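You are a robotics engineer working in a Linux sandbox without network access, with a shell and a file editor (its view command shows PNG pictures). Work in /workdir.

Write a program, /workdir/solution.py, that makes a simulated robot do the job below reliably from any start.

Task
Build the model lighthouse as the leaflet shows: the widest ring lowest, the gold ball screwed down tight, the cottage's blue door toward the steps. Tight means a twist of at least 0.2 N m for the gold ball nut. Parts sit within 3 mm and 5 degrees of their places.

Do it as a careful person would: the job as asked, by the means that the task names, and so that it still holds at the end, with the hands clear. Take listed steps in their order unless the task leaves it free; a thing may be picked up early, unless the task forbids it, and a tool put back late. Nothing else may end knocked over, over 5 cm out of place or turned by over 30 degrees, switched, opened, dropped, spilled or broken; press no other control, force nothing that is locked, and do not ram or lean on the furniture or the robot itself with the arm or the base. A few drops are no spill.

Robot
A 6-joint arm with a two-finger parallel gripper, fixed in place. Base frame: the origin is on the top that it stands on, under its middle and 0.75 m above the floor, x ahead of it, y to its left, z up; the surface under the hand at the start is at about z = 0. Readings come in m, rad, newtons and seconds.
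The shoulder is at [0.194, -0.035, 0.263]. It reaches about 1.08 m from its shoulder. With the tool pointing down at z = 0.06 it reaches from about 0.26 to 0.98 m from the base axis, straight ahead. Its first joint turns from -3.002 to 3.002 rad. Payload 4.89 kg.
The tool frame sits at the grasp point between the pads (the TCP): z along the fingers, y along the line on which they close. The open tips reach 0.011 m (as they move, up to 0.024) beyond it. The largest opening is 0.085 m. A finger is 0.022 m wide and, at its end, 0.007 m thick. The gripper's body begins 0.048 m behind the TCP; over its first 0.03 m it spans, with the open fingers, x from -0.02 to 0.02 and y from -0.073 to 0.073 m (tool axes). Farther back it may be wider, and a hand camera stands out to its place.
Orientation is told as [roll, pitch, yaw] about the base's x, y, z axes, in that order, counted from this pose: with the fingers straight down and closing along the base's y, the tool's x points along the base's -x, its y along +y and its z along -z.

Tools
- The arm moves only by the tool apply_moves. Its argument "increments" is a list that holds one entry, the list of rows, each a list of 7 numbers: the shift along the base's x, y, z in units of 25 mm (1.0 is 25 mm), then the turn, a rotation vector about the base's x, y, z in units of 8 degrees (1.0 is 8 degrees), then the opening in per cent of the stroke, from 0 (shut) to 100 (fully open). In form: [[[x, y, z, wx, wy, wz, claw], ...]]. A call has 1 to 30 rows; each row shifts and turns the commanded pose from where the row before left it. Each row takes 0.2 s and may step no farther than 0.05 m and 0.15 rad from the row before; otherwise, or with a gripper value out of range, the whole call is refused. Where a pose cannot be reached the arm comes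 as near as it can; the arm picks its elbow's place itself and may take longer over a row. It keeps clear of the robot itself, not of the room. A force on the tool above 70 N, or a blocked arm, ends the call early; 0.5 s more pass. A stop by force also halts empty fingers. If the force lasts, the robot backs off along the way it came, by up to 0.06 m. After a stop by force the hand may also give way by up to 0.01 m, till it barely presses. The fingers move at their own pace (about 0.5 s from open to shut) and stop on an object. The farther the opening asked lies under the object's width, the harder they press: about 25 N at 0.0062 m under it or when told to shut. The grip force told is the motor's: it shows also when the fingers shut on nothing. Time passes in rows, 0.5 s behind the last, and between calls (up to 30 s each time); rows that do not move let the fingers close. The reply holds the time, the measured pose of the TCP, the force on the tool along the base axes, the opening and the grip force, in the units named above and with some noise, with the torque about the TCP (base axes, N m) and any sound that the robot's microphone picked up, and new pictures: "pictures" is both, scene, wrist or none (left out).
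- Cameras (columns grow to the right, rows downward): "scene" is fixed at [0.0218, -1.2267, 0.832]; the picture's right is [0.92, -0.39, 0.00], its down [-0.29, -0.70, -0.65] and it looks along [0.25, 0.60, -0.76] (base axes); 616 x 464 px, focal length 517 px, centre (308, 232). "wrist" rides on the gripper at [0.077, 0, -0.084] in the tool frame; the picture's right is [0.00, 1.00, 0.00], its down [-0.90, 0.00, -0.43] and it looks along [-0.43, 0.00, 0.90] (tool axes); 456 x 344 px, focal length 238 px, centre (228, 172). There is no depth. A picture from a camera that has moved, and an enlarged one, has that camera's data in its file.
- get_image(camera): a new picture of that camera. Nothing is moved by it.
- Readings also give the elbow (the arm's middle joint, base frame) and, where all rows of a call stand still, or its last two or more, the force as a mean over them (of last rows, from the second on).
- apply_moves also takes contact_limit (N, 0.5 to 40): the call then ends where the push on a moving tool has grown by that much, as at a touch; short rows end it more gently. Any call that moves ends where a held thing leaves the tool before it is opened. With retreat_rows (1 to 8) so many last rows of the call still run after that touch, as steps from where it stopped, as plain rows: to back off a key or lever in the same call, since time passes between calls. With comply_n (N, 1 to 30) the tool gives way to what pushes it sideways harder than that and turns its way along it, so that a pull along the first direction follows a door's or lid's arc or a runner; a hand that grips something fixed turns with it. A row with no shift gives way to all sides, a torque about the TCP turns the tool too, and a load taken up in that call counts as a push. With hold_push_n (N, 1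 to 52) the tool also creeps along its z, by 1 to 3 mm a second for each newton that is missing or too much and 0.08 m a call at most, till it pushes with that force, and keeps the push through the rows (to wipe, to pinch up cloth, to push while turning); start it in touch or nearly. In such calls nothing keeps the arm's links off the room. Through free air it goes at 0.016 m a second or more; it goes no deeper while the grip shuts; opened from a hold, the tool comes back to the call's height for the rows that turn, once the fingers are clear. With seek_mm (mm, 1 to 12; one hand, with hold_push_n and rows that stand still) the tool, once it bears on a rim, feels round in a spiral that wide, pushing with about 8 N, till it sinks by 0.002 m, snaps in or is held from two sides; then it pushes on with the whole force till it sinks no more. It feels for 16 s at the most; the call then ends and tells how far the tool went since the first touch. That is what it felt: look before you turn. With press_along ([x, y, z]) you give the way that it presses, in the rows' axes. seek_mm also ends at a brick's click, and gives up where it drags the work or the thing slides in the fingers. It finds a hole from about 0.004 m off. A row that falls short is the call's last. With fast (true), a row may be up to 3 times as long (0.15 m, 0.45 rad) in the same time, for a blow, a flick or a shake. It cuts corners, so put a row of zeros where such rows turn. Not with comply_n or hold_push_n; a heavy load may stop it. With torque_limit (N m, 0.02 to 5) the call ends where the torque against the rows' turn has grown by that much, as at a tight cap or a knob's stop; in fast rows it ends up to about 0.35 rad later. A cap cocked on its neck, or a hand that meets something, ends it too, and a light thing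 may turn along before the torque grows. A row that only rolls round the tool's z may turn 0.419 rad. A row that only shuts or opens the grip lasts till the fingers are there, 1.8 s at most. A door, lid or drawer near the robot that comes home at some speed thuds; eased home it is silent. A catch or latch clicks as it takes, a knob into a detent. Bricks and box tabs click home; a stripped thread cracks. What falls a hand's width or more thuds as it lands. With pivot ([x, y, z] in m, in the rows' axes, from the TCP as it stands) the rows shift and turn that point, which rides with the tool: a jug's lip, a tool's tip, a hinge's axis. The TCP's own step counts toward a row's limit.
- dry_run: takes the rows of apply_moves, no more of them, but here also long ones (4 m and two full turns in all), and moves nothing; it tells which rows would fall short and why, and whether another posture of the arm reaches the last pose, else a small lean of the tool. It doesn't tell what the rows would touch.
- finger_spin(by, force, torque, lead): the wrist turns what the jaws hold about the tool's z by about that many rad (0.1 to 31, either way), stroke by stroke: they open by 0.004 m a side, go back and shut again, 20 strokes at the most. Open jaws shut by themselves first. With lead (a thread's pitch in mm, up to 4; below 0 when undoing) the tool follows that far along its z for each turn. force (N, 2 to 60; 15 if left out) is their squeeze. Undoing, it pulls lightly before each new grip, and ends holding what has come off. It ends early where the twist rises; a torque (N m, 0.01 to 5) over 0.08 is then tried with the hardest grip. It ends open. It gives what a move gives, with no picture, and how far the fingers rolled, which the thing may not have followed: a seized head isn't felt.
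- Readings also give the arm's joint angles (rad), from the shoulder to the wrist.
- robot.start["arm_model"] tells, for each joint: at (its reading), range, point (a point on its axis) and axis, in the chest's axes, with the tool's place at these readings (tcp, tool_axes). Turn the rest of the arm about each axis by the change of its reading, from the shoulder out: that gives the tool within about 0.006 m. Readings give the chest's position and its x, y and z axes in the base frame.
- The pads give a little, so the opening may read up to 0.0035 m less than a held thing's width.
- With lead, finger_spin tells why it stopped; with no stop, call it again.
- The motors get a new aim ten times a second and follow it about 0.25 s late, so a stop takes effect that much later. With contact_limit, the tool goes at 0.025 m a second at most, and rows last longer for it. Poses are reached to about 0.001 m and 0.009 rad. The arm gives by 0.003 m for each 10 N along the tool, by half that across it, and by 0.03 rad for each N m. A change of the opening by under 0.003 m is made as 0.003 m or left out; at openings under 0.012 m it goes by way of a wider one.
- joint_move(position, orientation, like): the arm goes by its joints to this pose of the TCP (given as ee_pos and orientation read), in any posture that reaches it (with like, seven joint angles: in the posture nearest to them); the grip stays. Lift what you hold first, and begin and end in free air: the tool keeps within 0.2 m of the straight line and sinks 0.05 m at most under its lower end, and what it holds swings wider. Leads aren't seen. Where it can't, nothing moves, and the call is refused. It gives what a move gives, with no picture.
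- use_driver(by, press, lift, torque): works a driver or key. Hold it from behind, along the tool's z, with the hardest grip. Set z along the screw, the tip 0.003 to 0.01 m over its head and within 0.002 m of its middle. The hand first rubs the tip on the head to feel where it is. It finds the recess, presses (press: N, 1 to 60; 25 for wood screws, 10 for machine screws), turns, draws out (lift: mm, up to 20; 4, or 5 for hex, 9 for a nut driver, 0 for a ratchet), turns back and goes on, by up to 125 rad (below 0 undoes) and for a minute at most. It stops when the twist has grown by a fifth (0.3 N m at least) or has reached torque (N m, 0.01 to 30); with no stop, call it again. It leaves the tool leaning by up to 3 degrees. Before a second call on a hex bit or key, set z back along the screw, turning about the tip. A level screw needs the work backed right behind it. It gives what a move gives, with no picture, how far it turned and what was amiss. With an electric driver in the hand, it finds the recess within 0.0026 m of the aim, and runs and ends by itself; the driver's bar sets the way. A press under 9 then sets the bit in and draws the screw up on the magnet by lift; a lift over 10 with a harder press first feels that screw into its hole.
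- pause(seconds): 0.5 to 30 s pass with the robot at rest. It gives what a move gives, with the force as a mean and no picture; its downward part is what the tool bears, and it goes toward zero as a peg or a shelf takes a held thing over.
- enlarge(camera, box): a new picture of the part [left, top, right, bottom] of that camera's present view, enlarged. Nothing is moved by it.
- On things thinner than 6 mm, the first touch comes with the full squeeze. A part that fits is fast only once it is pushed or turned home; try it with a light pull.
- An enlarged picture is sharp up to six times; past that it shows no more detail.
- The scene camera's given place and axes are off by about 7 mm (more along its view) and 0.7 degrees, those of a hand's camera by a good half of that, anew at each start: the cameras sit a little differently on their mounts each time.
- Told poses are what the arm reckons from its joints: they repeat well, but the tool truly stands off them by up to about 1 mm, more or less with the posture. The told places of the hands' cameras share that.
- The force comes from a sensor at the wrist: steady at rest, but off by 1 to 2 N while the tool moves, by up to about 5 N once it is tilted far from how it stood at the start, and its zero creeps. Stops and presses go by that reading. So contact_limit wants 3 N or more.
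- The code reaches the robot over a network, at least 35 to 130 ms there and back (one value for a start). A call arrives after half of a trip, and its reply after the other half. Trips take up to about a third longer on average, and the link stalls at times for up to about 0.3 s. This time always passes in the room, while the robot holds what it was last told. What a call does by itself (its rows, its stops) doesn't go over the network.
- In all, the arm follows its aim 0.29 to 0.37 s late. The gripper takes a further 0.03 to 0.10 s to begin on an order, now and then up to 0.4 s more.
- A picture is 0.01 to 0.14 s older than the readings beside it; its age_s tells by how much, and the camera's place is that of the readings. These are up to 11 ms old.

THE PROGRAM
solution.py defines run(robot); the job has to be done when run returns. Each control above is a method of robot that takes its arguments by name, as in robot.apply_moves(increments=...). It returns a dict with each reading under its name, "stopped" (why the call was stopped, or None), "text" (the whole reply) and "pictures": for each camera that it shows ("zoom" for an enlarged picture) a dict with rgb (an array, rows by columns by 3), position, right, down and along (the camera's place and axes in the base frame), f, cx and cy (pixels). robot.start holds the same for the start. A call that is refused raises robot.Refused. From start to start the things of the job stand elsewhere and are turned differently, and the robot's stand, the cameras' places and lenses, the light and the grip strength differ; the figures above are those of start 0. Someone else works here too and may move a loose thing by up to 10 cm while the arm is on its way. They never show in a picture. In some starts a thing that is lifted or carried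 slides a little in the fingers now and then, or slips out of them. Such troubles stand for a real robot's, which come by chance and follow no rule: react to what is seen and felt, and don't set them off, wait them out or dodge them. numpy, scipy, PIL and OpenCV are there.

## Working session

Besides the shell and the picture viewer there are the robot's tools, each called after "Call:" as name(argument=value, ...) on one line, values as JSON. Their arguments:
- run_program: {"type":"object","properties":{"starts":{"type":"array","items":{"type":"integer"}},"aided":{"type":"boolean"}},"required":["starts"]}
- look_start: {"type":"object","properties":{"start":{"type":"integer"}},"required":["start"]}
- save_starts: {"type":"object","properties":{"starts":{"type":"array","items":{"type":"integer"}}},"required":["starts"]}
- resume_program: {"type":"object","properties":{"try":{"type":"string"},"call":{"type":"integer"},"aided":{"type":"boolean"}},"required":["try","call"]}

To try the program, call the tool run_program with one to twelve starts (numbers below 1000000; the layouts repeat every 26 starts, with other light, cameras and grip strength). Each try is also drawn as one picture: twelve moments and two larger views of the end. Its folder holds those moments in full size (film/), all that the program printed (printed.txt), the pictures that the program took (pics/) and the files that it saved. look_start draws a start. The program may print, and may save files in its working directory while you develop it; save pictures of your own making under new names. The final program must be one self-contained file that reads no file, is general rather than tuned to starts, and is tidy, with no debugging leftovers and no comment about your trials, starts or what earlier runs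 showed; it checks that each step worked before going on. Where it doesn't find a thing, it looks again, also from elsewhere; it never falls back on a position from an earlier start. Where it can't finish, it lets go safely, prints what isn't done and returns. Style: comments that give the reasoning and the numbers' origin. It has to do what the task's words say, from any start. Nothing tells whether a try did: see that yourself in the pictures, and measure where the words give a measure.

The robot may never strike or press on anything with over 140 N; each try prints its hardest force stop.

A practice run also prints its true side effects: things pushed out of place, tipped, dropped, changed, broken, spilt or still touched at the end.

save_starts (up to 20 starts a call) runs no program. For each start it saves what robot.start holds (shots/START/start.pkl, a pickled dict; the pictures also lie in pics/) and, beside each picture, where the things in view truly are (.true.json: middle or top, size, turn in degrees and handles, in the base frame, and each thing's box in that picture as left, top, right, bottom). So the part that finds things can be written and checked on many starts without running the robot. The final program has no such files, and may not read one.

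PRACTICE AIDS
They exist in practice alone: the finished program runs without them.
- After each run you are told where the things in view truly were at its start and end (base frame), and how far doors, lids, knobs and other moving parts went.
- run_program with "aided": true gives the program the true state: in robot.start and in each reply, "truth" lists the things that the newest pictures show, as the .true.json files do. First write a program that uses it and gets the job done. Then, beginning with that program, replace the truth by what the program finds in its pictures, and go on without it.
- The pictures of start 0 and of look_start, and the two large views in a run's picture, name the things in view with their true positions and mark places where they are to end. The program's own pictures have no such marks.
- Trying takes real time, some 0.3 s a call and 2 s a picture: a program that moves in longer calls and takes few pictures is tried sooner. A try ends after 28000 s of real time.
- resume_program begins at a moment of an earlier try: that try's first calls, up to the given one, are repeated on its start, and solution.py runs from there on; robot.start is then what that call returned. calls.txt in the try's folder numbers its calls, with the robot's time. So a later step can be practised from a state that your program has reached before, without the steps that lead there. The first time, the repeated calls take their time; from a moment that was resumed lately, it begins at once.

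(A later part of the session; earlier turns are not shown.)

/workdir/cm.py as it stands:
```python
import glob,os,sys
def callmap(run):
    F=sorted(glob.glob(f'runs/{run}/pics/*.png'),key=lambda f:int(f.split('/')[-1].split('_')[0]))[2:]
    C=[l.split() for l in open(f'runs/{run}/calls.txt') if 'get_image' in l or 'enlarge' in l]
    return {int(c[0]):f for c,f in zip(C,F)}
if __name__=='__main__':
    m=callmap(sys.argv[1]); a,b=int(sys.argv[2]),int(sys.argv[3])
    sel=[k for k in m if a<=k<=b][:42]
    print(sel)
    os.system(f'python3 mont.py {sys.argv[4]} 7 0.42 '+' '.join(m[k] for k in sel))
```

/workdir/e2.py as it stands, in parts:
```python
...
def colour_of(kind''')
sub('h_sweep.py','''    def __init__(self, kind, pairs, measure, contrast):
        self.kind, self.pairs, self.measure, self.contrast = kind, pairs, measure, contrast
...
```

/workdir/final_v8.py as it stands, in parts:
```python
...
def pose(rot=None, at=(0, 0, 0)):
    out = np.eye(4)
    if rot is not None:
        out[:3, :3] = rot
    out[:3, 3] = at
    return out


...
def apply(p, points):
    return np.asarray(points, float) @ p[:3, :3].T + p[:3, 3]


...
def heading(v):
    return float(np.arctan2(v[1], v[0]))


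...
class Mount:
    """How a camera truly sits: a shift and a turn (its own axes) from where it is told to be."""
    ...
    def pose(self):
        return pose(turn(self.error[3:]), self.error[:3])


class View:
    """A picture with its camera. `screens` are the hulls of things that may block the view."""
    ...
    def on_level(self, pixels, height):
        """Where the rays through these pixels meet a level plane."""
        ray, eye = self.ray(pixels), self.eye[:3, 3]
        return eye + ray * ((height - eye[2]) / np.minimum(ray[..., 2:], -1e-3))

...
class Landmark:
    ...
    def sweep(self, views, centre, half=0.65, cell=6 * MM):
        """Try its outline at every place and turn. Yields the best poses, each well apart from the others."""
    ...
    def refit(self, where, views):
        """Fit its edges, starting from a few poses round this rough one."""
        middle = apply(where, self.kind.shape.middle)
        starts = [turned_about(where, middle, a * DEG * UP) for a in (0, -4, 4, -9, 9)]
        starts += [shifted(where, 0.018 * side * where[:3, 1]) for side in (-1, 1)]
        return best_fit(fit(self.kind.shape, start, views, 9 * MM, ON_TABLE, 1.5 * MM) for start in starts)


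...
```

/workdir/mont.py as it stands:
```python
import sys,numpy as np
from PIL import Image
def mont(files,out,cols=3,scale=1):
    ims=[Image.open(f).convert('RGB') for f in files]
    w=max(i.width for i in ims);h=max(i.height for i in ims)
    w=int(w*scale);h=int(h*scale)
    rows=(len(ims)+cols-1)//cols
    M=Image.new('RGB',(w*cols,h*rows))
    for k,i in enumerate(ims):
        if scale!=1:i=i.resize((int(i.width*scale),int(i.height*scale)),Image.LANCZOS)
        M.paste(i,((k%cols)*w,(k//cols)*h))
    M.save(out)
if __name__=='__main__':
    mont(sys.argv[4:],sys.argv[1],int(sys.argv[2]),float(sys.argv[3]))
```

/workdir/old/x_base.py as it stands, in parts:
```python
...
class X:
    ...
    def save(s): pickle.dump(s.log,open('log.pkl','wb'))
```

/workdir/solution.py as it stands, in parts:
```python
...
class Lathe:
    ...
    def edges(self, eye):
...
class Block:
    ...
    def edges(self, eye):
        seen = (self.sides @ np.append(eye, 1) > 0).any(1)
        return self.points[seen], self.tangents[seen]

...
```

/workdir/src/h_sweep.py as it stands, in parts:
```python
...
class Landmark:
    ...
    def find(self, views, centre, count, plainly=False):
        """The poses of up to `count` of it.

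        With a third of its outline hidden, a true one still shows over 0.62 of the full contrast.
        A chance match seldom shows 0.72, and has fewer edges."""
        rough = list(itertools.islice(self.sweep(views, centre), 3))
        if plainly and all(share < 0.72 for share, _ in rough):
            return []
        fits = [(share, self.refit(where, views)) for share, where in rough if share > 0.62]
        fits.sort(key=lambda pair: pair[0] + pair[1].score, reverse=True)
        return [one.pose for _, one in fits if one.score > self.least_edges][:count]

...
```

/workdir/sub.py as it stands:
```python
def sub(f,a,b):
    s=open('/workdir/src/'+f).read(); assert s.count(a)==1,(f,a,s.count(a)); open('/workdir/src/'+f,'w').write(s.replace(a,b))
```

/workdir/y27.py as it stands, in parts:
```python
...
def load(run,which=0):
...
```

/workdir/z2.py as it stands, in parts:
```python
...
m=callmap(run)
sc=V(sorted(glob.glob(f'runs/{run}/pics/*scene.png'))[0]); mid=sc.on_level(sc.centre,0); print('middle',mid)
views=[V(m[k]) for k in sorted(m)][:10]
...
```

View /workdir/m1092.png

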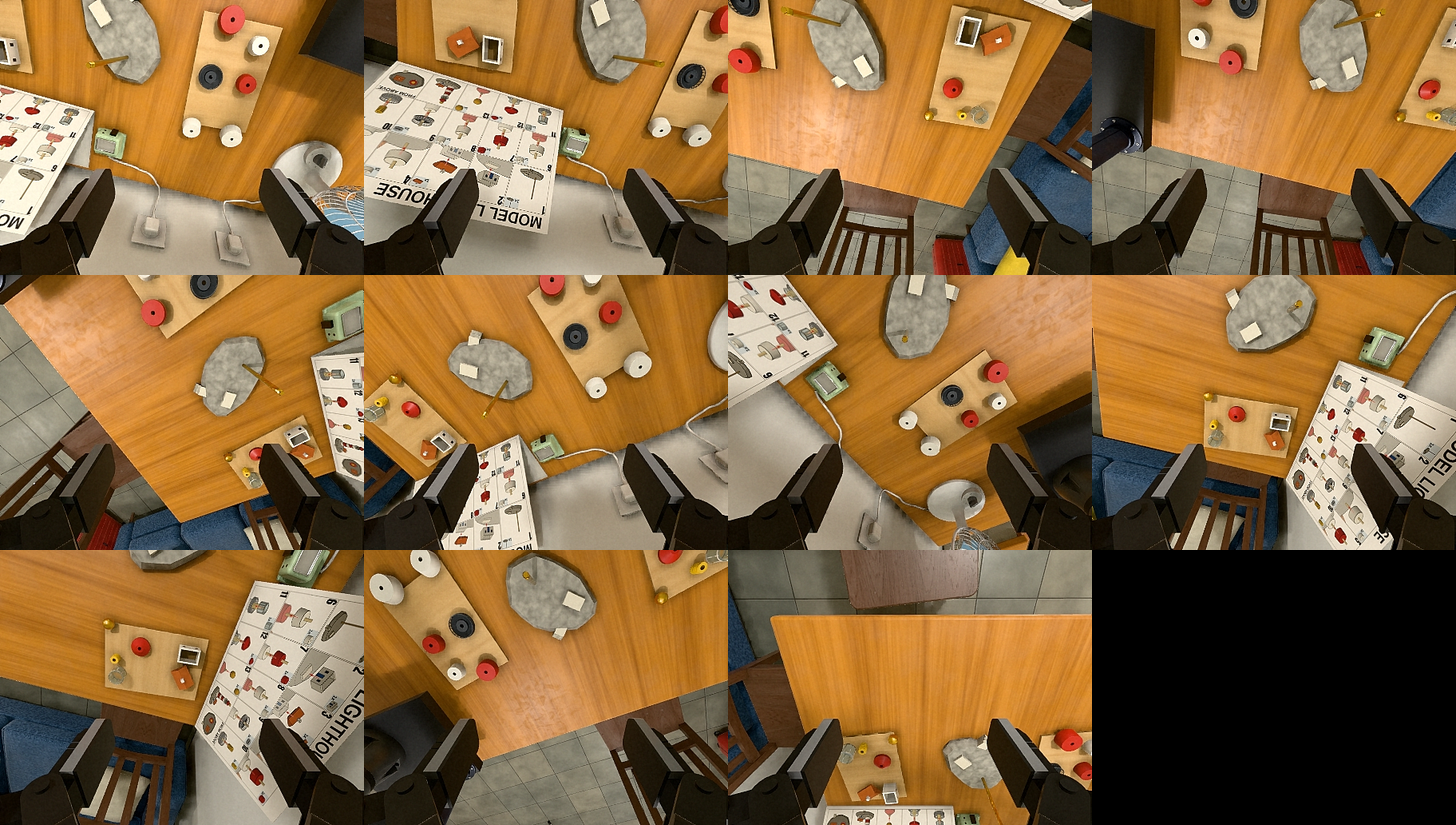

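```bash
cd /workdir && cat > z3.py <<'E'
import os
os.environ['OMP_NUM_THREADS']='1'; os.environ['OPENBLAS_NUM_THREADS']='1'
import json,sys,itertools,glob,pickle,numpy as np,cv2
cv2.setNumThreads(1)
from PIL import Image
import final_v8 as S
from cm import callmap
from multiprocessing import Pool
def V(f):
    j=json.load(open(f.replace('.png','.json'))); j['rgb']=np.array(Image.open(f).convert('RGB'))
    return S.View(j,S.Mount())
def one(run):
    try:
        m=callmap(run)
        sc=V(sorted(glob.glob(f'runs/{run}/pics/*scene.png'))[0]); mid=sc.on_level(sc.centre,0)
        views=[V(m[k]) for k in sorted(m)[:4]]
        out={}
        for name,sign in (('rock',S.ROCK_SIGN),('leaflet',S.LEAFLET_SIGN)):
            out[name]=[]
            for share,where in itertools.islice(sign.sweep(views,mid),3):
                f=sign.refit(where,views); out[name].append((share,f.score,S.apply(f.pose,sign.kind.shape.middle)[:2],S.heading(f.pose[:3,0])/S.DEG))
        return run,out
    except Exception as e: return run,None
runs={}
for d in sorted(glob.glob('runs/*_start1[0-9][0-9][0-9]')): runs[d[-4:]]=d[5:]
with Pool(2) as p: R=[r for r in p.map(one,list(runs.values()),1) if r[1]]
pickle.dump(R,open('z3.pkl','wb'))
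print(len(R))
for name in ('rock','leaflet'):
    B=[(r,sorted(o[name],key=lambda c:-c[0]-c[1])) for r,o in R]
    print(name,'lowest edges',[(r[-4:],round(c[0][0],2),round(c[0][1],2)) for r,c in sorted(B,key=lambda b:b[1][0][1])[:8]])
    print(name,'lowest share',[(r[-4:],round(c[0][0],2),round(c[0][1],2)) for r,c in sorted(B,key=lambda b:b[1][0][0])[:8]])
    print(name,'least lead',[(r[-4:],round(c[0][0]+c[0][1]-c[1][0]-c[1][1],2)) for r,c in sorted(B,key=lambda b:b[1][0][0]+b[1][0][1]-b[1][1][0]-b[1][1][1])[:6]])
    F=[(r[-4:],round(x[0],2),round(x[1],2),round(float(np.linalg.norm(x[2]-c[0][2])),2)) for r,c in B for x in c[1:] if x[0]>.62]
    print(name,'false, most edges',sorted(F,key=lambda f:-f[2])[:8]); print(name,'false far',sorted([f for f in F if f[3]>.15],key=lambda f:-f[1]-f[2])[:6])
E
time python3 z3.py
```

```text
95
rock lowest edges [('1092', 0.96, 0.28), ('1014', 0.93, 0.34), ('1064', 0.91, 0.36), ('1086', 0.92, 0.38), ('1026', 0.99, 0.39), ('1049', 0.96, 0.4), ('1082', 0.91, 0.4), ('1078', 0.95, 0.4)]
rock lowest share [('1003', 0.44, 0.42), ('1064', 0.91, 0.36), ('1082', 0.91, 0.4), ('1086', 0.92, 0.38), ('1014', 0.93, 0.34), ('1029', 0.93, 0.64), ('1070', 0.94, 0.57), ('1007', 0.94, 0.45)]
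rock least lead [('1082', 0.2), ('1064', 0.2), ('1086', 0.2), ('1092', 0.22), ('1026', 0.24), ('1049', 0.25)]
rock false, most edges [('1010', 0.69, 0.29, 0.73), ('1017', 0.71, 0.25, 0.71), ('1064', 0.81, 0.25, 0.68), ('1013', 0.71, 0.23, 0.72), ('1049', 0.76, 0.23, 0.66), ('1008', 0.73, 0.22, 0.68), ('1063', 0.69, 0.21, 0.68), ('1071', 0.73, 0.21, 0.68)]
rock false far [('1064', 0.81, 0.25, 0.68), ('1049', 0.76, 0.23, 0.66), ('1010', 0.69, 0.29, 0.73), ('1017', 0.71, 0.25, 0.71), ('1008', 0.73, 0.22, 0.68), ('1046', 0.75, 0.2, 0.7)]Traceback (most recent call last):
  File "/workdir/z3.py", line 31, in <module>
    print(name,'lowest edges',[(r[-4:],round(c[0][0],2),round(c[0][1],2)) for r,c in sorted(B,key=lambda b:b[1][0][1])[:8]])
                                                                                     ~~~~~~^^^^^^^^^^^^^^^^^^^^^^^^^^^
  File "/workdir/z3.py", line 31, in <lambda>
    print(name,'lowest edges',[(r[-4:],round(c[0][0],2),round(c[0][1],2)) for r,c in sorted(B,key=lambda b:b[1][0][1])[:8]])
                                                                                                           ~~~~^^^
IndexError: list index out of range

real	6m12.206s
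user	11m57.556s
sys	0m3.917s
```

```bash
cd /workdir && python3 - <<'E'
import pickle,numpy as np
R=pickle.load(open('z3.pkl','rb'))
print([r for r,o in R if len(o['leaflet'])<2 or r.endswith('1003')])
R=[(r,o) for r,o in R if len(o['leaflet'])>1 and not r.endswith('1003')]
for name in ('rock','leaflet'):
    B=[(r,sorted(o[name],key=lambda c:-c[0]-c[1])) for r,o in R]
    print(name,'lowest sum',[(r[-4:],round(c[0][0],2),round(c[0][1],2)) for r,c in sorted(B,key=lambda b:b[1][0][1]+b[1][0][0])[:8]])
    print(name,'lowest edges',[(r[-4:],round(c[0][0],2),round(c[0][1],2)) for r,c in sorted(B,key=lambda b:b[1][0][1])[:6]])
    F=[(r[-4:],round(x[0],2),round(x[1],2),round(float(np.linalg.norm(x[2]-c[0][2])),2)) for r,c in B for x in c[1:] if x[0]>.62]
    print(name,'false',sorted(F,key=lambda f:-f[1]-f[2])[:6]); print(name,'false far',sorted([f for f in F if f[3]>.15],key=lambda f:-f[1]-f[2])[:6])
E
ls -d runs/*start1003; head -3 $(ls -d runs/*start1003 | tail -1)/calls.txt
```

```text
['037_start1003']
rock lowest sum [('1092', 0.96, 0.28), ('1064', 0.91, 0.36), ('1014', 0.93, 0.34), ('1086', 0.92, 0.38), ('1082', 0.91, 0.4), ('1078', 0.95, 0.4), ('1049', 0.96, 0.4), ('1062', 0.96, 0.42)]
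rock lowest edges [('1092', 0.96, 0.28), ('1014', 0.93, 0.34), ('1064', 0.91, 0.36), ('1086', 0.92, 0.38), ('1026', 0.99, 0.39), ('1049', 0.96, 0.4)]
rock false [('1004', 1.0, 0.17, 0.01), ('1020', 0.99, 0.18, 0.01), ('1045', 0.99, 0.18, 0.02), ('1046', 0.99, 0.18, 0.01), ('1050', 0.98, 0.19, 0.01), ('1065', 0.97, 0.2, 0.01)]
rock false far [('1064', 0.81, 0.25, 0.68), ('1049', 0.76, 0.23, 0.66), ('1010', 0.69, 0.29, 0.73), ('1017', 0.71, 0.25, 0.71), ('1008', 0.73, 0.22, 0.68), ('1046', 0.75, 0.2, 0.7)]
leaflet lowest sum [('1022', 0.74, 0.38), ('1011', 0.77, 0.37), ('1086', 0.7, 0.47), ('1031', 0.8, 0.39), ('1023', 0.65, 0.55), ('1049', 0.8, 0.4), ('1076', 0.73, 0.48), ('1077', 0.7, 0.51)]
leaflet lowest edges [('1011', 0.77, 0.37), ('1022', 0.74, 0.38), ('1031', 0.8, 0.39), ('1049', 0.8, 0.4), ('1095', 0.81, 0.45), ('1026', 0.86, 0.45)]
leaflet false [('1016', 0.68, 0.44, 0.08), ('1013', 0.68, 0.43, 0.04), ('1079', 0.69, 0.42, 0.08), ('1030', 0.7, 0.4, 0.06), ('1006', 0.69, 0.41, 0.06), ('1087', 0.68, 0.41, 0.05)]
leaflet false far [('1029', 0.72, 0.31, 0.16), ('1040', 0.68, 0.35, 1.01), ('1066', 0.71, 0.29, 0.95), ('1000', 0.66, 0.32, 0.26), ('1042', 0.63, 0.32, 1.07), ('1051', 0.64, 0.28, 0.95)]
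runs/031_start1003
runs/032_start1003
runs/033_start1003
runs/034_start1003
runs/035_start1003
runs/036_start1003
runs/037_start1003
1 1.3 s apply_moves
2 3.3 s apply_moves
3 5.2 s apply_moves
```

```bash
cd /workdir && python3 - <<'E'
from sub import sub
sub('h_sweep.py','''        A chance match seldom shows 0.72, and has fewer edges."""''','''        A chance match seldom shows 0.72, and has fewer edges. Over 0.86 the contrast alone will do,
        for edges from several views agree poorly as long as the camera's seat is not known."""''')
sub('h_sweep.py','''        return [one.pose for _, one in fits if one.score > self.least_edges][:count]''','''        return [one.pose for share, one in fits if one.score > self.least_edges or share > 0.86][:count]''')
E
python3 final.py; cp solution.py final_v9.py; diff final_v8.py solution.py; python3 -c "import solution"
```

```text
unused in edges {'eye'}
unused in skin {'step'}
unused attrs set()
unused globals [] []
2440 lines; long: []
1536c1536,1537
<         A chance match seldom shows 0.72, and has fewer edges."""
---
>         A chance match seldom shows 0.72, and has fewer edges. Over 0.86 the contrast alone will do,
>         for edges from several views agree poorly as long as the camera's seat is not known."""
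1542c1543
<         return [one.pose for _, one in fits if one.score > self.least_edges][:count]
---
>         return [one.pose for share, one in fits if one.score > self.least_edges or share > 0.86][:count]
```

Call:
run_program(starts=[1092,1096,1097,1098,1099,1100,1101,1102,1103,1104,1105,1106])

```text
start 1092: the program ran to its end; ended at 1177 s after 453 calls; force stops 0; side effects: none; picture: runs/052_start1092/film.png
truly, at the start (base frame, m): grey model rock middle [0.221, -0.579, 0.112], turned -135.0 degrees; widest white tower ring middle [0.381, -0.253, 0.019], turned 5.0 degrees; wide red tower ring middle [0.129, -0.361, 0.021], turned 100.0 degrees; middle white tower ring middle [0.389, -0.364, 0.019], turned 175.0 degrees; narrow red tower ring middle [0.241, -0.274, 0.021], turned -83.0 degrees; narrowest white tower ring middle [0.156, -0.283, 0.021], turned -83.0 degrees; gallery middle [0.251, -0.361, 0.016], turned -83.0 degrees; yellow lens middle [0.156, -0.891, 0.02], turned 176.0 degrees; lantern glass middle [0.169, -0.934, 0.024], turned -83.0 degrees; round red roof middle [0.21, -0.845, 0.019], turned -136.0 degrees; white cottage middle [0.332, -0.826, 0.023], turned 7.0 degrees; cottage roof middle [0.336, -0.893, 0.025], turned 130.0 degrees; gold ball nut middle [0.127, -0.811, 0.02], turned -145.0 degrees
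truly, at the end (base frame, m): grey model rock middle [0.222, -0.578, 0.112], turned -135.0 degrees; widest white tower ring middle [0.266, -0.559, 0.037], turned -78.0 degrees; wide red tower ring middle [0.266, -0.559, 0.063], turned 89.0 degrees; middle white tower ring middle [0.266, -0.559, 0.089], turned 139.0 degrees; narrow red tower ring middle [0.266, -0.559, 0.115], turned -87.0 degrees; gallery middle [0.266, -0.559, 0.162], turned -97.0 degrees; lantern glass middle [0.266, -0.56, 0.175], turned -60.0 degrees; round red roof middle [0.265, -0.559, 0.201], turned -133.0 degrees; white cottage middle [0.199, -0.625, 0.039], turned -135.0 degrees; cottage roof middle [0.198, -0.625, 0.065], turned -135.0 degrees; gold ball nut middle [0.266, -0.559, 0.223], turned -145.0 degrees; lighthouse ring board middle [0.246, -0.317, 0.004], turned -83.0 degrees
truly, parts that move: mosquito heater switch turns from -7 (shut) to 7 (open) degrees: -7 at the start, -7 to -7 on the way, -7 at the end; desk fan vanes turns from 0 (shut) to 180 (open) degrees: 0 at the start, 0 to 0 on the way, 0 at the end; desk fan speed dial turns from 0 (shut) to 120 (open) degrees: 0 at the start, 0 to 0 on the way, 0 at the end
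The lighthouse is built, and its gold ball tightened to 0.35 N m.

start 1096: the program ran to its end; ended at 1285 s after 519 calls; force stops 0; side effects: none; picture: runs/052_start1096/film.png
truly, at the start (base frame, m): grey model rock middle [0.241, -0.538, 0.112], turned 176.0 degrees; widest white tower ring middle [0.439, -0.19, 0.019], turned -152.0 degrees; wide red tower ring middle [0.159, -0.358, 0.019], turned 100.0 degrees; middle white tower ring middle [0.428, -0.328, 0.021], turned -15.0 degrees; narrow red tower ring middle [0.3, -0.226, 0.021], turned -90.0 degrees; narrowest white tower ring middle [0.215, -0.226, 0.021], turned -90.0 degrees; gallery middle [0.3, -0.314, 0.016], turned -90.0 degrees; yellow lens middle [0.393, -0.832, 0.02], turned 13.0 degrees; lantern glass middle [0.175, -0.864, 0.024], turned -164.0 degrees; round red roof middle [0.269, -0.782, 0.019], turned 174.0 degrees; white cottage middle [0.342, -0.808, 0.023], turned -92.0 degrees; cottage roof middle [0.363, -0.899, 0.025], turned -2.0 degrees; gold ball nut middle [0.475, -0.794, 0.013], turned 104.0 degrees
truly, at the end (base frame, m): grey model rock middle [0.241, -0.538, 0.112], turned 176.0 degrees; widest white tower ring middle [0.285, -0.558, 0.037], turned 139.0 degrees; wide red tower ring middle [0.284, -0.558, 0.063], turned 113.0 degrees; middle white tower ring middle [0.285, -0.559, 0.089], turned -35.0 degrees; narrow red tower ring middle [0.285, -0.559, 0.115], turned -95.0 degrees; narrowest white tower ring middle [0.285, -0.559, 0.141], turned -90.0 degrees; gallery middle [0.285, -0.559, 0.162], turned -101.0 degrees; lantern glass middle [0.285, -0.56, 0.175], turned -147.0 degrees; round red roof middle [0.285, -0.559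, 0.201], turned -176.0 degrees; white cottage middle [0.191, -0.552, 0.039], turned 176.0 degrees; cottage roof middle [0.191, -0.552, 0.065], turned -4.0 degrees; gold ball nut middle [0.284, -0.558, 0.223], turned 17.0 degrees
truly, parts that move: mosquito heater switch turns from -7 (shut) to 7 (open) degrees: -7 at the start, -7 to -7 on the way, -7 at the end
Trouble with the wide red ring: it slipped out of the fingers.
The lighthouse is built, and its gold ball tightened to 0.35 N m.

start 1097: the program ran to its end; ended at 1149 s after 457 calls; force stops 0; side effects: none; picture: runs/052_start1097/film.png
truly, at the start (base frame, m): grey model rock middle [0.628, -0.264, 0.112], turned 98.0 degrees; widest white tower ring middle [0.52, 0.106, 0.019], turned 114.0 degrees; wide red tower ring middle [0.379, -0.124, 0.021], turned -52.0 degrees; middle white tower ring middle [0.565, -0.008, 0.021], turned -66.0 degrees; narrow red tower ring middle [0.405, -0.011, 0.021], turned 58.0 degrees; narrowest white tower ring middle [0.347, -0.043, 0.021], turned -45.0 degrees; gallery middle [0.488, -0.058, 0.016], turned 128.0 degrees; yellow lens middle [0.848, -0.427, 0.02], turned -43.0 degrees; lantern glass middle [0.762, -0.514, 0.024], turned -150.0 degrees; round red roof middle [0.885, -0.342, 0.019], turned 177.0 degrees; white cottage middle [0.698, -0.459, 0.022], turned 23.0 degrees; cottage roof middle [0.938, -0.398, 0.025], turned 42.0 degrees; gold ball nut middle [0.823, -0.393, 0.02], turned -136.0 degrees; mosquito mat heater plug middle [0.769, 0.204, 0.15], turned -45.0 degrees; lighthouse ring board middle [0.438, -0.014, 0.004], turned -45.0 degrees; mosquito heater switch middle [0.757, -0.035, 0.025], turned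 to -7.0 degrees (shut -7.0, open 7.0)
truly, at the end (base frame, m): grey model rock middle [0.627, -0.265, 0.112], turned 97.0 degrees; widest white tower ring middle [0.616, -0.311, 0.037], turned 44.0 degrees; wide red tower ring middle [0.615, -0.311, 0.063], turned -68.0 degrees; middle white tower ring middle [0.616, -0.311, 0.089], turned -87.0 degrees; narrow red tower ring middle [0.616, -0.311, 0.115], turned 52.0 degrees; narrowest white tower ring middle [0.616, -0.311, 0.141], turned -44.0 degrees; gallery middle [0.616, -0.311, 0.162], turned 114.0 degrees; lantern glass middle [0.616, -0.312, 0.175], turned -137.0 degrees; round red roof middle [0.616, -0.311, 0.201], turned 177.0 degrees; white cottage middle [0.603, -0.218, 0.039], turned 97.0 degrees; cottage roof middle [0.603, -0.219, 0.065], turned 97.0 degrees; gold ball nut middle [0.616, -0.311, 0.223], turned -142.0 degrees; lighthouse ring board middle [0.438, -0.014, 0.004], turned -45.0 degrees
truly, parts that move: mosquito heater switch turns from -7 (shut) to 7 (open) degrees: -7 at the start, -7 to -7 on the way, -7 at the end
The lighthouse is built, and its gold ball tightened to 0.35 N m.

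start 1098: the program ran to its end; ended at 1115 s after 475 calls; force stops 0; side effects: none; picture: runs/052_start1098/film.png
truly, at the start (base frame, m): grey model rock middle [0.186, -0.595, 0.112], turned -103.0 degrees; widest white tower ring middle [0.424, -0.224, 0.021], turned -7.0 degrees; wide red tower ring middle [0.174, -0.372, 0.019], turned -130.0 degrees; middle white tower ring middle [0.385, -0.314, 0.021], turned -90.0 degrees; narrow red tower ring middle [0.3, -0.226, 0.021], turned -90.0 degrees; narrowest white tower ring middle [0.228, -0.225, 0.021], turned -45.0 degrees; gallery middle [0.3, -0.314, 0.016], turned -90.0 degrees; yellow lens middle [0.245, -0.835, 0.02], turned 8.0 degrees; lantern glass middle [0.24, -0.894, 0.024], turned -80.0 degrees; round red roof middle [0.295, -0.815, 0.019], turned -90.0 degrees; white cottage middle [0.418, -0.812, 0.023], turned -174.0 degrees; cottage roof middle [0.385, -0.902, 0.025], turned 0.0 degrees; gold ball nut middle [0.302, -0.867, 0.02], turned 179.0 degrees
truly, at the end (base frame, m): grey model rock middle [0.187, -0.593, 0.112], turned -103.0 degrees; widest white tower ring middle [0.214, -0.554, 0.037], turned -109.0 degrees; wide red tower ring middle [0.214, -0.554, 0.063], turned -109.0 degrees; middle white tower ring middle [0.213, -0.554, 0.089], turned -119.0 degrees; narrow red tower ring middle [0.213, -0.555, 0.115], turned -105.0 degrees; narrowest white tower ring middle [0.214, -0.555, 0.141], turned -48.0 degrees; gallery middle [0.214, -0.554, 0.162], turned -111.0 degrees; lantern glass middle [0.214, -0.554, 0.175], turned -75.0 degrees; round red roof middle [0.213, -0.554, 0.201], turned -90.0 degrees; white cottage middle [0.191,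 -0.646, 0.039], turned -103.0 degrees; cottage roof middle [0.192, -0.646, 0.065], turned 76.0 degrees; gold ball nut middle [0.214, -0.554, 0.223], turned 161.0 degrees; lighthouse ring board middle [0.3, -0.27, 0.004], turned -90.0 degrees
truly, parts that move: mosquito heater switch turns from -7 (shut) to 7 (open) degrees: -7 at the start, -7 to -7 on the way, -7 at the end; desk fan speed dial turns from 0 (shut) to 120 (open) degrees: 0 at the start, 0 to 0 on the way, 0 at the end
The lighthouse is built, and its gold ball tightened to 0.35 N m.

start 1099: the program ran to its end; ended at 1243 s after 501 calls; force stops 0; side effects: none; picture: runs/052_start1099/film.png
truly, at the start (base frame, m): grey model rock middle [0.55, -0.298, 0.112], turned -82.0 degrees; widest white tower ring middle [0.444, 0.124, 0.02], turned 130.0 degrees; wide red tower ring middle [0.409, -0.105, 0.021], turned -45.0 degrees; middle white tower ring middle [0.525, 0.059, 0.021], turned -25.0 degrees; narrow red tower ring middle [0.407, 0.017, 0.021], turned -45.0 degrees; narrowest white tower ring middle [0.347, -0.043, 0.021], turned -45.0 degrees; gallery middle [0.509, -0.069, 0.016], turned -48.0 degrees; yellow lens middle [0.676, -0.467, 0.009], turned 113.0 degrees; lantern glass middle [0.789, -0.519, 0.024], turned 154.0 degrees; round red roof middle [0.804, -0.369, 0.019], turned -143.0 degrees; white cottage middle [0.874, -0.326, 0.023], turned 48.0 degrees; cottage roof middle [0.926, -0.375, 0.025], turned -93.0 degrees; gold ball nut middle [0.875, -0.457, 0.02], turned -42.0 degrees
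truly, at the end (base frame, m): grey model rock middle [0.552, -0.294, 0.112], turned -82.0 degrees; widest white tower ring middle [0.563, -0.248, 0.037], turned 168.0 degrees; wide red tower ring middle [0.564, -0.248, 0.063], turned -80.0 degrees; middle white tower ring middle [0.564, -0.248, 0.089], turned -54.0 degrees; narrow red tower ring middle [0.564, -0.248, 0.115], turned -55.0 degrees; gallery middle [0.564, -0.248, 0.162], turned -63.0 degrees; lantern glass middle [0.564, -0.249, 0.175], turned 165.0 degrees; round red roof middle [0.564, -0.248, 0.201], turned -141.0 degrees; white cottage middle [0.575, -0.341, 0.039], turned -82.0 degrees; cottage roof middle [0.575, -0.341, 0.065], turned -83.0 degrees; gold ball nut middle [0.563, -0.248, 0.223], turned -98.0 degrees; lighthouse ring board middle [0.438, -0.014, 0.004], turned -45.0 degrees
truly, parts that move: mosquito heater switch turns from -7 (shut) to 7 (open) degrees: -7 at the start, -7 to -7 on the way, -7 at the end; desk fan speed dial turns from 0 (shut) to 120 (open) degrees: 0 at the start, 0 to 0 on the way, 0 at the end
The lighthouse is built, and its gold ball tightened to 0.35 N m.

start 1100: the program ran to its end; ended at 1247 s after 504 calls; force stops 0; side effects: none; picture: runs/052_start1100/film.png
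truly, at the start (base frame, m): grey model rock middle [0.096, -0.641, 0.112], turned -30.0 degrees; widest white tower ring middle [0.299, -0.223, 0.021], turned -150.0 degrees; wide red tower ring middle [0.098, -0.405, 0.021], turned 134.0 degrees; middle white tower ring middle [0.294, -0.385, 0.021], turned 7.0 degrees; narrow red tower ring middle [0.191, -0.271, 0.021], turned -85.0 degrees; narrowest white tower ring middle [0.12, -0.287, 0.021], turned 163.0 degrees; gallery middle [0.199, -0.358, 0.016], turned -85.0 degrees; yellow lens middle [0.216, -0.815, 0.02], turned 169.0 degrees; lantern glass middle [0.097, -0.882, 0.024], turned 172.0 degrees; round red roof middle [0.17, -0.927, 0.019], turned -97.0 degrees; white cottage middle [0.272, -0.826, 0.023], turned 149.0 degrees; cottage roof middle [0.271, -0.927, 0.025], turned 5.0 degrees; gold ball nut middle [0.067, -0.823, 0.02], turned 111.0 degrees; mosquito heater switch middle [0.41, -0.56, 0.025], turned to -7.0 degrees (shut -7.0, open 7.0); mosquito mat heater middle [0.458, -0.57, 0.028], turned -90.0 degrees; mosquito mat heater plug middle [0.588, -0.4, 0.15], turned -90.0 degrees
truly, at the end (base frame, m): grey model rock middle [0.093, -0.634, 0.112], turned -32.0 degrees; widest white tower ring middle [0.064, -0.597, 0.037], turned 71.0 degrees; wide red tower ring middle [0.064, -0.596, 0.063], turned 156.0 degrees; middle white tower ring middle [0.064, -0.597, 0.089], turned -26.0 degrees; narrow red tower ring middle [0.065, -0.596, 0.115], turned -97.0 degrees; narrowest white tower ring middle [0.065, -0.597, 0.141], turned 149.0 degrees; gallery middle [0.064, -0.597, 0.162], turned -108.0 degrees; lantern glass middle [0.064, -0.597, 0.175], turned 169.0 degrees; round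 red roof middle [0.064, -0.597, 0.201], turned -98.0 degrees; white cottage middle [0.144, -0.646, 0.039], turned -32.0 degrees; cottage roof middle [0.144, -0.646, 0.065], turned -32.0 degrees; gold ball nut middle [0.065, -0.596, 0.223], turned 89.0 degrees
truly, parts that move: mosquito heater switch turns from -7 (shut) to 7 (open) degrees: -7 at the start, -7 to -7 on the way, -7 at the end
Trouble with the gold ball nut: it has been moved.
The lighthouse is built, and its gold ball tightened to 0.35 N m.

start 1101: the program ran to its end; ended at 1339 s after 504 calls; force stops 0; side effects: none; picture: runs/052_start1101/film.png
truly, at the start (base frame, m): grey model rock middle [0.231, -0.541, 0.112], turned -14.0 degrees; widest white tower ring middle [0.417, -0.217, 0.021], turned 60.0 degrees; wide red tower ring middle [0.22, -0.372, 0.019], turned -1.0 degrees; middle white tower ring middle [0.385, -0.314, 0.021], turned -90.0 degrees; narrow red tower ring middle [0.3, -0.226, 0.021], turned -90.0 degrees; narrowest white tower ring middle [0.172, -0.241, 0.021], turned -120.0 degrees; gallery middle [0.3, -0.314, 0.016], turned -90.0 degrees; yellow lens middle [0.183, -0.838, 0.02], turned -170.0 degrees; lantern glass middle [0.233, -0.89, 0.024], turned 147.0 degrees; round red roof middle [0.371, -0.838, 0.019], turned 104.0 degrees; white cottage middle [0.42, -0.758, 0.02], turned -106.0 degrees; cottage roof middle [0.385, -0.902, 0.025], turned 0.0 degrees; gold ball nut middle [0.182, -0.773, 0.02], turned 34.0 degrees; lighthouse ring board middle [0.3, -0.27, 0.004], turned -90.0 degrees; mosquito heater switch middle [0.51, -0.51, 0.025], turned to -7.0 degrees (shut -7.0, open 7.0); mosquito mat heater middle [0.558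, -0.52, 0.028], turned -90.0 degrees
truly, at the end (base frame, m): grey model rock middle [0.23, -0.537, 0.112], turned -14.0 degrees; widest white tower ring middle [0.191, -0.509, 0.037], turned 33.0 degrees; wide red tower ring middle [0.191, -0.509, 0.063], turned 3.0 degrees; middle white tower ring middle [0.191, -0.509, 0.089], turned -119.0 degrees; narrow red tower ring middle [0.191, -0.509, 0.115], turned -105.0 degrees; gallery middle [0.191, -0.51, 0.162], turned -109.0 degrees; lantern glass middle [0.191, -0.511, 0.175], turned 153.0 degrees; round red roof middle [0.191, -0.51, 0.201], turned 104.0 degrees; white cottage middle [0.282, -0.533, 0.039], turned -14.0 degrees; cottage roof middle [0.281, -0.532, 0.065], turned -13.0 degrees; gold ball nut middle [0.191, -0.509, 0.223], turned 31.0 degrees; lighthouse ring board middle [0.3, -0.27, 0.004], turned -90.0 degrees
truly, parts that move: mosquito heater switch turns from -7 (shut) to 7 (open) degrees: -7 at the start, -7 to -7 on the way, -7 at the end; desk fan speed dial turns from 0 (shut) to 120 (open) degrees: 0 at the start, 0 to 0 on the way, 0 at the end
The lighthouse is built, and its gold ball tightened to 0.35 N m.

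start 1102: the program ran to its end; ended at 1454 s after 532 calls; force stops 0; side effects: none; picture: runs/052_start1102/film.png
truly, at the start (base frame, m): grey model rock middle [0.233, -0.633, 0.112], turned -81.0 degrees; widest white tower ring middle [0.409, -0.254, 0.021], turned 81.0 degrees; wide red tower ring middle [0.166, -0.357, 0.021], turned -115.0 degrees; middle white tower ring middle [0.433, -0.362, 0.019], turned 67.0 degrees; narrow red tower ring middle [0.317, -0.258, 0.021], turned 25.0 degrees; narrowest white tower ring middle [0.16, -0.257, 0.02], turned -147.0 degrees; gallery middle [0.319, -0.365, 0.016], turned -39.0 degrees; yellow lens middle [0.195, -0.791, 0.02], turned 127.0 degrees; lantern glass middle [0.259, -0.815, 0.024], turned 176.0 degrees; round red roof middle [0.32, -0.829, 0.019], turned -173.0 degrees; white cottage middle [0.428, -0.779, 0.021], turned 98.0 degrees; cottage roof middle [0.417, -0.883, 0.025], turned 24.0 degrees; gold ball nut middle [0.322, -0.887, 0.02], turned -135.0 degrees
truly, at the end (base frame, m): grey model rock middle [0.233, -0.63, 0.112], turned -81.0 degrees; widest white tower ring middle [0.243, -0.584, 0.037], turned 7.0 degrees; wide red tower ring middle [0.243, -0.584, 0.063], turned -107.0 degrees; middle white tower ring middle [0.243, -0.584, 0.089], turned 30.0 degrees; narrow red tower ring middle [0.243, -0.583, 0.115], turned 4.0 degrees; narrowest white tower ring middle [0.243, -0.584, 0.141], turned -153.0 degrees; gallery middle [0.243, -0.584, 0.162], turned -50.0 degrees; lantern glass middle [0.243, -0.585, 0.175], turned -174.0 degrees; round red roof middle [0.243, -0.584, 0.201], turned -167.0 degrees; white cottage middle [0.259, -0.677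, 0.039], turned -81.0 degrees; cottage roof middle [0.259, -0.676, 0.065], turned -81.0 degrees; gold ball nut middle [0.243, -0.584, 0.223], turned -131.0 degrees; lighthouse ring board middle [0.295, -0.295, 0.004], turned -90.0 degrees
truly, parts that move: mosquito heater switch turns from -7 (shut) to 7 (open) degrees: -7 at the start, -7 to -7 on the way, -7 at the end; desk fan speed dial turns from 0 (shut) to 120 (open) degrees: 0 at the start, 0 to 0 on the way, 0 at the end
The lighthouse is built, and its gold ball tightened to 0.35 N m.

start 1103: the program ran to its end; ended at 1135 s after 471 calls; force stops 0; side effects: none; picture: runs/052_start1103/film.png
truly, at the start (base frame, m): grey model rock middle [0.242, -0.615, 0.112], turned -106.0 degrees; widest white tower ring middle [0.415, -0.266, 0.021], turned 23.0 degrees; wide red tower ring middle [0.194, -0.419, 0.02], turned -166.0 degrees; middle white tower ring middle [0.406, -0.4, 0.021], turned 59.0 degrees; narrow red tower ring middle [0.292, -0.276, 0.021], turned -89.0 degrees; narrowest white tower ring middle [0.207, -0.278, 0.021], turned -89.0 degrees; gallery middle [0.294, -0.364, 0.016], turned -89.0 degrees; yellow lens middle [0.19, -0.876, 0.02], turned 8.0 degrees; lantern glass middle [0.185, -0.948, 0.024], turned 86.0 degrees; round red roof middle [0.303, -0.889, 0.019], turned 20.0 degrees; white cottage middle [0.429, -0.833, 0.021], turned -49.0 degrees; cottage roof middle [0.419, -0.919, 0.025], turned 104.0 degrees; gold ball nut middle [0.143, -0.768, 0.013], turned 37.0 degrees
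truly, at the end (base frame, m): grey model rock middle [0.243, -0.613, 0.112], turned -106.0 degrees; widest white tower ring middle [0.272, -0.575, 0.037], turned -2.0 degrees; wide red tower ring middle [0.271, -0.576, 0.063], turned -152.0 degrees; middle white tower ring middle [0.271, -0.576, 0.089], turned 46.0 degrees; narrow red tower ring middle [0.272, -0.576, 0.115], turned -100.0 degrees; narrowest white tower ring middle [0.272, -0.575, 0.141], turned -74.0 degrees; gallery middle [0.272, -0.576, 0.162], turned -93.0 degrees; lantern glass middle [0.272, -0.576, 0.175], turned 91.0 degrees; round red roof middle [0.271, -0.575, 0.201], turned 17.0 degrees; white cottage middle [0.246, -0.666, 0.039], turned -106.0 degrees; cottage roof middle [0.246, -0.666, 0.065], turned -106.0 degrees; gold ball nut middle [0.271, -0.575, 0.223], turned -58.0 degrees; lighthouse ring board middle [0.293, -0.32, 0.004], turned -89.0 degrees
truly, parts that move: mosquito heater switch turns from -7 (shut) to 7 (open) degrees: -7 at the start, -7 to -7 on the way, -7 at the end; desk fan speed dial turns from 0 (shut) to 120 (open) degrees: 0 at the start, 0 to 0 on the way, 0 at the end
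The lighthouse is built, and its gold ball tightened to 0.35 N m.

start 1104: the program ran to its end; ended at 1308 s after 520 calls; force stops 0; side effects: none; picture: runs/052_start1104/film.png
truly, at the start (base frame, m): grey model rock middle [0.094, -0.641, 0.112], turned 134.0 degrees; widest white tower ring middle [0.32, -0.258, 0.021], turned -91.0 degrees; wide red tower ring middle [0.058, -0.352, 0.018], turned -21.0 degrees; middle white tower ring middle [0.341, -0.356, 0.019], turned -140.0 degrees; narrow red tower ring middle [0.2, -0.292, 0.021], turned 3.0 degrees; narrowest white tower ring middle [0.066, -0.273, 0.02], turned -7.0 degrees; gallery middle [0.164, -0.379, 0.016], turned 145.0 degrees; yellow lens middle [0.358, -0.846, 0.009], turned 94.0 degrees; lantern glass middle [0.131, -0.923, 0.024], turned -6.0 degrees; round red roof middle [0.082, -0.83, 0.019], turned -19.0 degrees; white cottage middle [0.285, -0.863, 0.023], turned 0.0 degrees; cottage roof middle [0.285, -0.952, 0.025], turned 0.0 degrees; gold ball nut middle [0.211, -0.89, 0.02], turned -73.0 degrees; lighthouse ring board middle [0.202, -0.319, 0.004], turned -90.0 degrees; mosquito heater switch middle [0.41, -0.56, 0.025], turned to -7.0 degrees (shut -7.0, open 7.0)
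truly, at the end (base frame, m): grey model rock middle [0.097, -0.647, 0.112], turned 134.0 degrees; widest white tower ring middle [0.117, -0.691, 0.037], turned -17.0 degrees; wide red tower ring middle [0.116, -0.691, 0.063], turned 54.0 degrees; middle white tower ring middle [0.116, -0.692, 0.089], turned -171.0 degrees; narrow red tower ring middle [0.116, -0.691, 0.115], turned 9.0 degrees; gallery middle [0.116, -0.691, 0.162], turned 146.0 degrees; lantern glass middle [0.116, -0.692, 0.175], turned 22.0 degrees; round red roof middle [0.116, -0.691, 0.201], turned -47.0 degrees; white cottage middle [0.05, -0.624, 0.039], turned 134.0 degrees; cottage roof middle [0.05, -0.625, 0.065], turned -46.0 degrees; gold ball nut middle [0.116, -0.691, 0.223], turned -86.0 degrees; lighthouse ring board middle [0.202, -0.319, 0.004], turned -90.0 degrees
truly, parts that move: mosquito heater switch turns from -7 (shut) to 7 (open) degrees: -7 at the start, -7 to -7 on the way, -7 at the end; desk fan vanes turns from 0 (shut) to 180 (open) degrees: 0 at the start, 0 to 0 on the way, 0 at the end; desk fan speed dial turns from 0 (shut) to 120 (open) degrees: 0 at the start, 0 to 0 on the way, 0 at the end
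The lighthouse is built, and its gold ball tightened to 0.35 N m.

start 1105: the program ran to its end; ended at 1246 s after 474 calls; force stops 0; side effects: none; picture: runs/052_start1105/film.png
truly, at the start (base frame, m): grey model rock middle [0.583, -0.28, 0.112], turned -147.0 degrees; widest white tower ring middle [0.507, 0.103, 0.021], turned -69.0 degrees; wide red tower ring middle [0.413, -0.122, 0.021], turned -56.0 degrees; middle white tower ring middle [0.557, 0.022, 0.021], turned 163.0 degrees; narrow red tower ring middle [0.452, -0.005, 0.021], turned -65.0 degrees; narrowest white tower ring middle [0.363, -0.049, 0.021], turned -56.0 degrees; gallery middle [0.483, -0.074, 0.016], turned -56.0 degrees; yellow lens middle [0.712, -0.462, 0.02], turned -31.0 degrees; lantern glass middle [0.754, -0.503, 0.024], turned -51.0 degrees; round red roof middle [0.82, -0.403, 0.019], turned -45.0 degrees; white cottage middle [0.877, -0.296, 0.023], turned -167.0 degrees; cottage roof middle [0.945, -0.401, 0.025], turned 45.0 degrees; gold ball nut middle [0.779, -0.556, 0.012], turned 67.0 degrees
truly, at the end (base frame, m): grey model rock middle [0.583, -0.28, 0.112], turned -147.0 degrees; widest white tower ring middle [0.63, -0.271, 0.037], turned -139.0 degrees; wide red tower ring middle [0.63, -0.27, 0.063], turned -49.0 degrees; middle white tower ring middle [0.63, -0.271, 0.089], turned 133.0 degrees; narrow red tower ring middle [0.63, -0.271, 0.115], turned -92.0 degrees; narrowest white tower ring middle [0.63, -0.271, 0.141], turned -59.0 degrees; gallery middle [0.63, -0.27, 0.162], turned -73.0 degrees; lantern glass middle [0.63, -0.271, 0.175], turned -43.0 degrees; round red roof middle [0.63, -0.271, 0.201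], turned -45.0 degrees; white cottage middle [0.551, -0.321, 0.039], turned -147.0 degrees; cottage roof middle [0.551, -0.32, 0.065], turned 33.0 degrees; gold ball nut middle [0.63, -0.27, 0.223], turned 156.0 degrees; lighthouse ring board middle [0.458, -0.038, 0.004], turned -56.0 degrees
truly, parts that move: mosquito heater switch turns from -7 (shut) to 7 (open) degrees: -7 at the start, -7 to -7 on the way, -7 at the end; desk fan speed dial turns from 0 (shut) to 120 (open) degrees: 0 at the start, 0 to 0 on the way, 0 at the end
Trouble with the cottage roof: it has been moved.
The lighthouse is built, and its gold ball tightened to 0.35 N m.

start 1106: the program ran to its end; ended at 1212 s after 484 calls; force stops 0; side effects: none; picture: runs/052_start1106/film.png
truly, at the start (base frame, m): grey model rock middle [0.222, -0.578, 0.112], turned -132.0 degrees; widest white tower ring middle [0.386, -0.217, 0.021], turned -22.0 degrees; wide red tower ring middle [0.196, -0.329, 0.021], turned -93.0 degrees; middle white tower ring middle [0.418, -0.368, 0.019], turned 40.0 degrees; narrow red tower ring middle [0.285, -0.245, 0.021], turned -93.0 degrees; narrowest white tower ring middle [0.2, -0.241, 0.021], turned -93.0 degrees; gallery middle [0.281, -0.333, 0.016], turned -93.0 degrees; yellow lens middle [0.241, -0.773, 0.02], turned -94.0 degrees; lantern glass middle [0.179, -0.846, 0.024], turned 111.0 degrees; round red roof middle [0.295, -0.868, 0.019], turned -88.0 degrees; white cottage middle [0.4, -0.76, 0.021], turned -120.0 degrees; cottage roof middle [0.385, -0.902, 0.025], turned 0.0 degrees; gold ball nut middle [0.387, -0.831, 0.02], turned -120.0 degrees; desk fan vanes middle [0.445, 0.06, 0.265], turned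 to 0.0 degrees (shut 0.0, open 180.0); desk fan plug middle [0.688, -0.12, 0.15], turned -90.0 degrees; lighthouse ring board middle [0.283, -0.289, 0.004], turned -93.0 degrees
truly, at the end (base frame, m): grey model rock middle [0.223, -0.577, 0.112], turned -131.0 degrees; widest white tower ring middle [0.265, -0.554, 0.037], turned -3.0 degrees; wide red tower ring middle [0.265, -0.554, 0.063], turned -94.0 degrees; middle white tower ring middle [0.265, -0.555, 0.089], turned -3.0 degrees; narrow red tower ring middle [0.265, -0.555, 0.115], turned -101.0 degrees; narrowest white tower ring middle [0.265, -0.555, 0.141], turned -90.0 degrees; gallery middle [0.265, -0.555, 0.162], turned -102.0 degrees; lantern glass middle [0.265, -0.556, 0.175], turned 122.0 degrees; round red roof middle [0.265, -0.555, 0.201], turned -85.0 degrees; white cottage middle [0.202, -0.625, 0.039], turned -131.0 degrees; cottage roof middle [0.203, -0.625, 0.065], turned 49.0 degrees; gold ball nut middle [0.265, -0.555, 0.223], turned -136.0 degrees; lighthouse ring board middle [0.283, -0.289, 0.004], turned -93.0 degrees
truly, parts that move: desk fan vanes turns from 0 (shut) to 180 (open) degrees: 0 at the start, 0 to 0 on the way, 0 at the end; mosquito heater switch turns from -7 (shut) to 7 (open) degrees: -7 at the start, -7 to -7 on the way, -7 at the end; desk fan speed dial turns from 0 (shut) to 120 (open) degrees: 0 at the start, 0 to 0 on the way, 0 at the end
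Trouble with the cottage: it has been moved.
Trouble with the widest white ring: it slipped out of the fingers.
The lighthouse is built, and its gold ball tightened to 0.35 N m.
```

```bash
cd /workdir && python3 - <<'E'
import json,numpy as np
from cm import callmap
from PIL import Image,ImageDraw
T={1092:(.266,-.559),1096:(.285,-.559),1097:(.616,-.311),1098:(.214,-.554),1099:(.564,-.248),1100:(.064,-.597),1101:(.191,-.51),1102:(.243,-.584),1103:(.272,-.576),1104:(.116,-.691),1105:(.63,-.271),1106:(.265,-.555)}
ims=[]
for r,xy in T.items():
    m=callmap(f'052_start{r}'); best=[]
    for k in sorted(m):
        j=json.load(open(m[k].replace('.png','.json')))
        p=np.r_[xy,.175]-j['position']; z=p@j['along']
        if z<=0 or -p[2]/np.linalg.norm(p)>0.8: continue
        w,h=Image.open(m[k]).size
        u=j['f']*(p@j['right'])/z+j['cx']; v=j['f']*(p@j['down'])/z+j['cy']
        if np.hypot(u-w/2,v-h/2)*z/j['f']<0.012 and j['f']>400: best.append(k)
    k=best[-1]
    im=Image.open(m[k]).convert('RGB').resize((342,258)); ImageDraw.Draw(im).text((4,4),f'{r} call {k}',fill=(255,255,255)); ims.append(im)
o=Image.new('RGB',(4*342,3*258))
for i,im in enumerate(ims): o.paste(im,(i%4*342,i//4*258))
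o.save('mlens2.png')
E
cmp solution.py runs/052_start1106/solution.py && echo same; grep -cE "note\(|open\(|truth|pickle|np\.load|imwrite|\.save\(" solution.py
```

```text
same
0
```

View /workdir/mlens2.png

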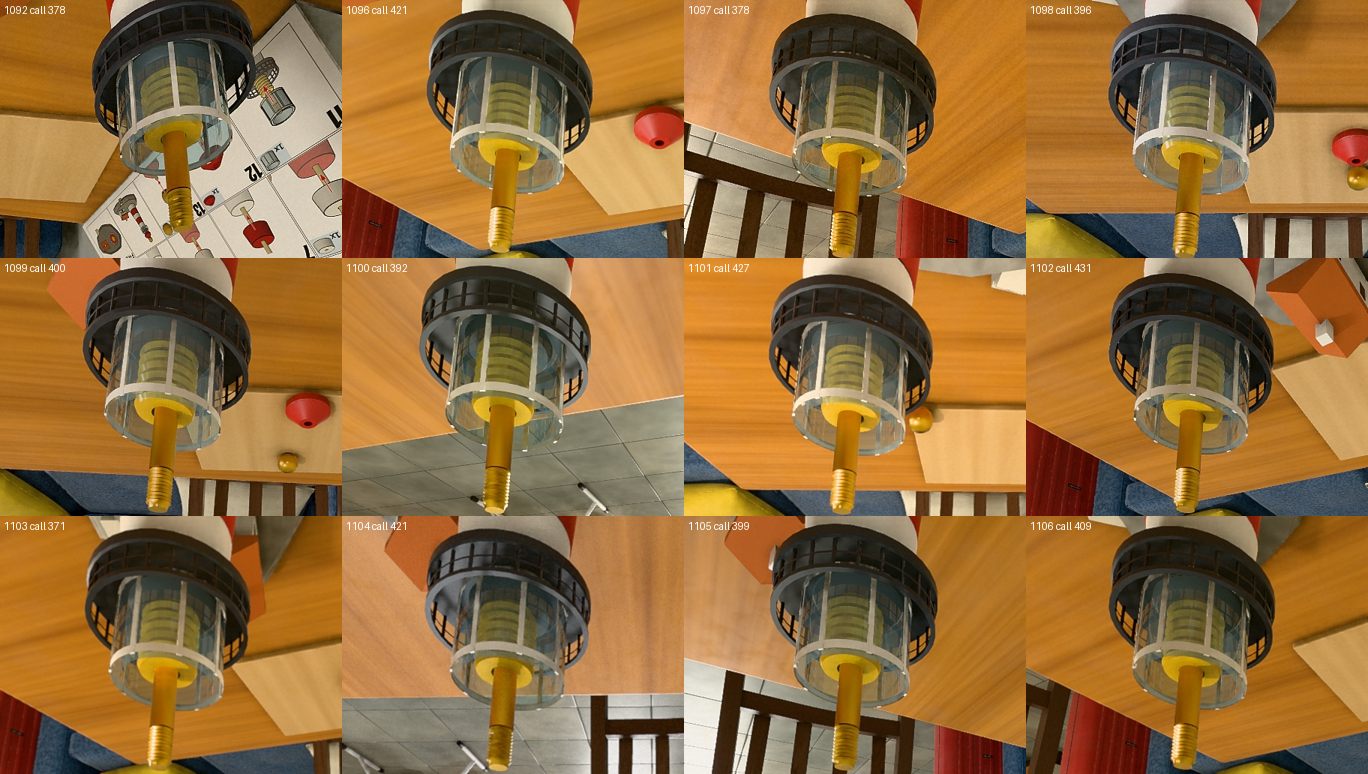

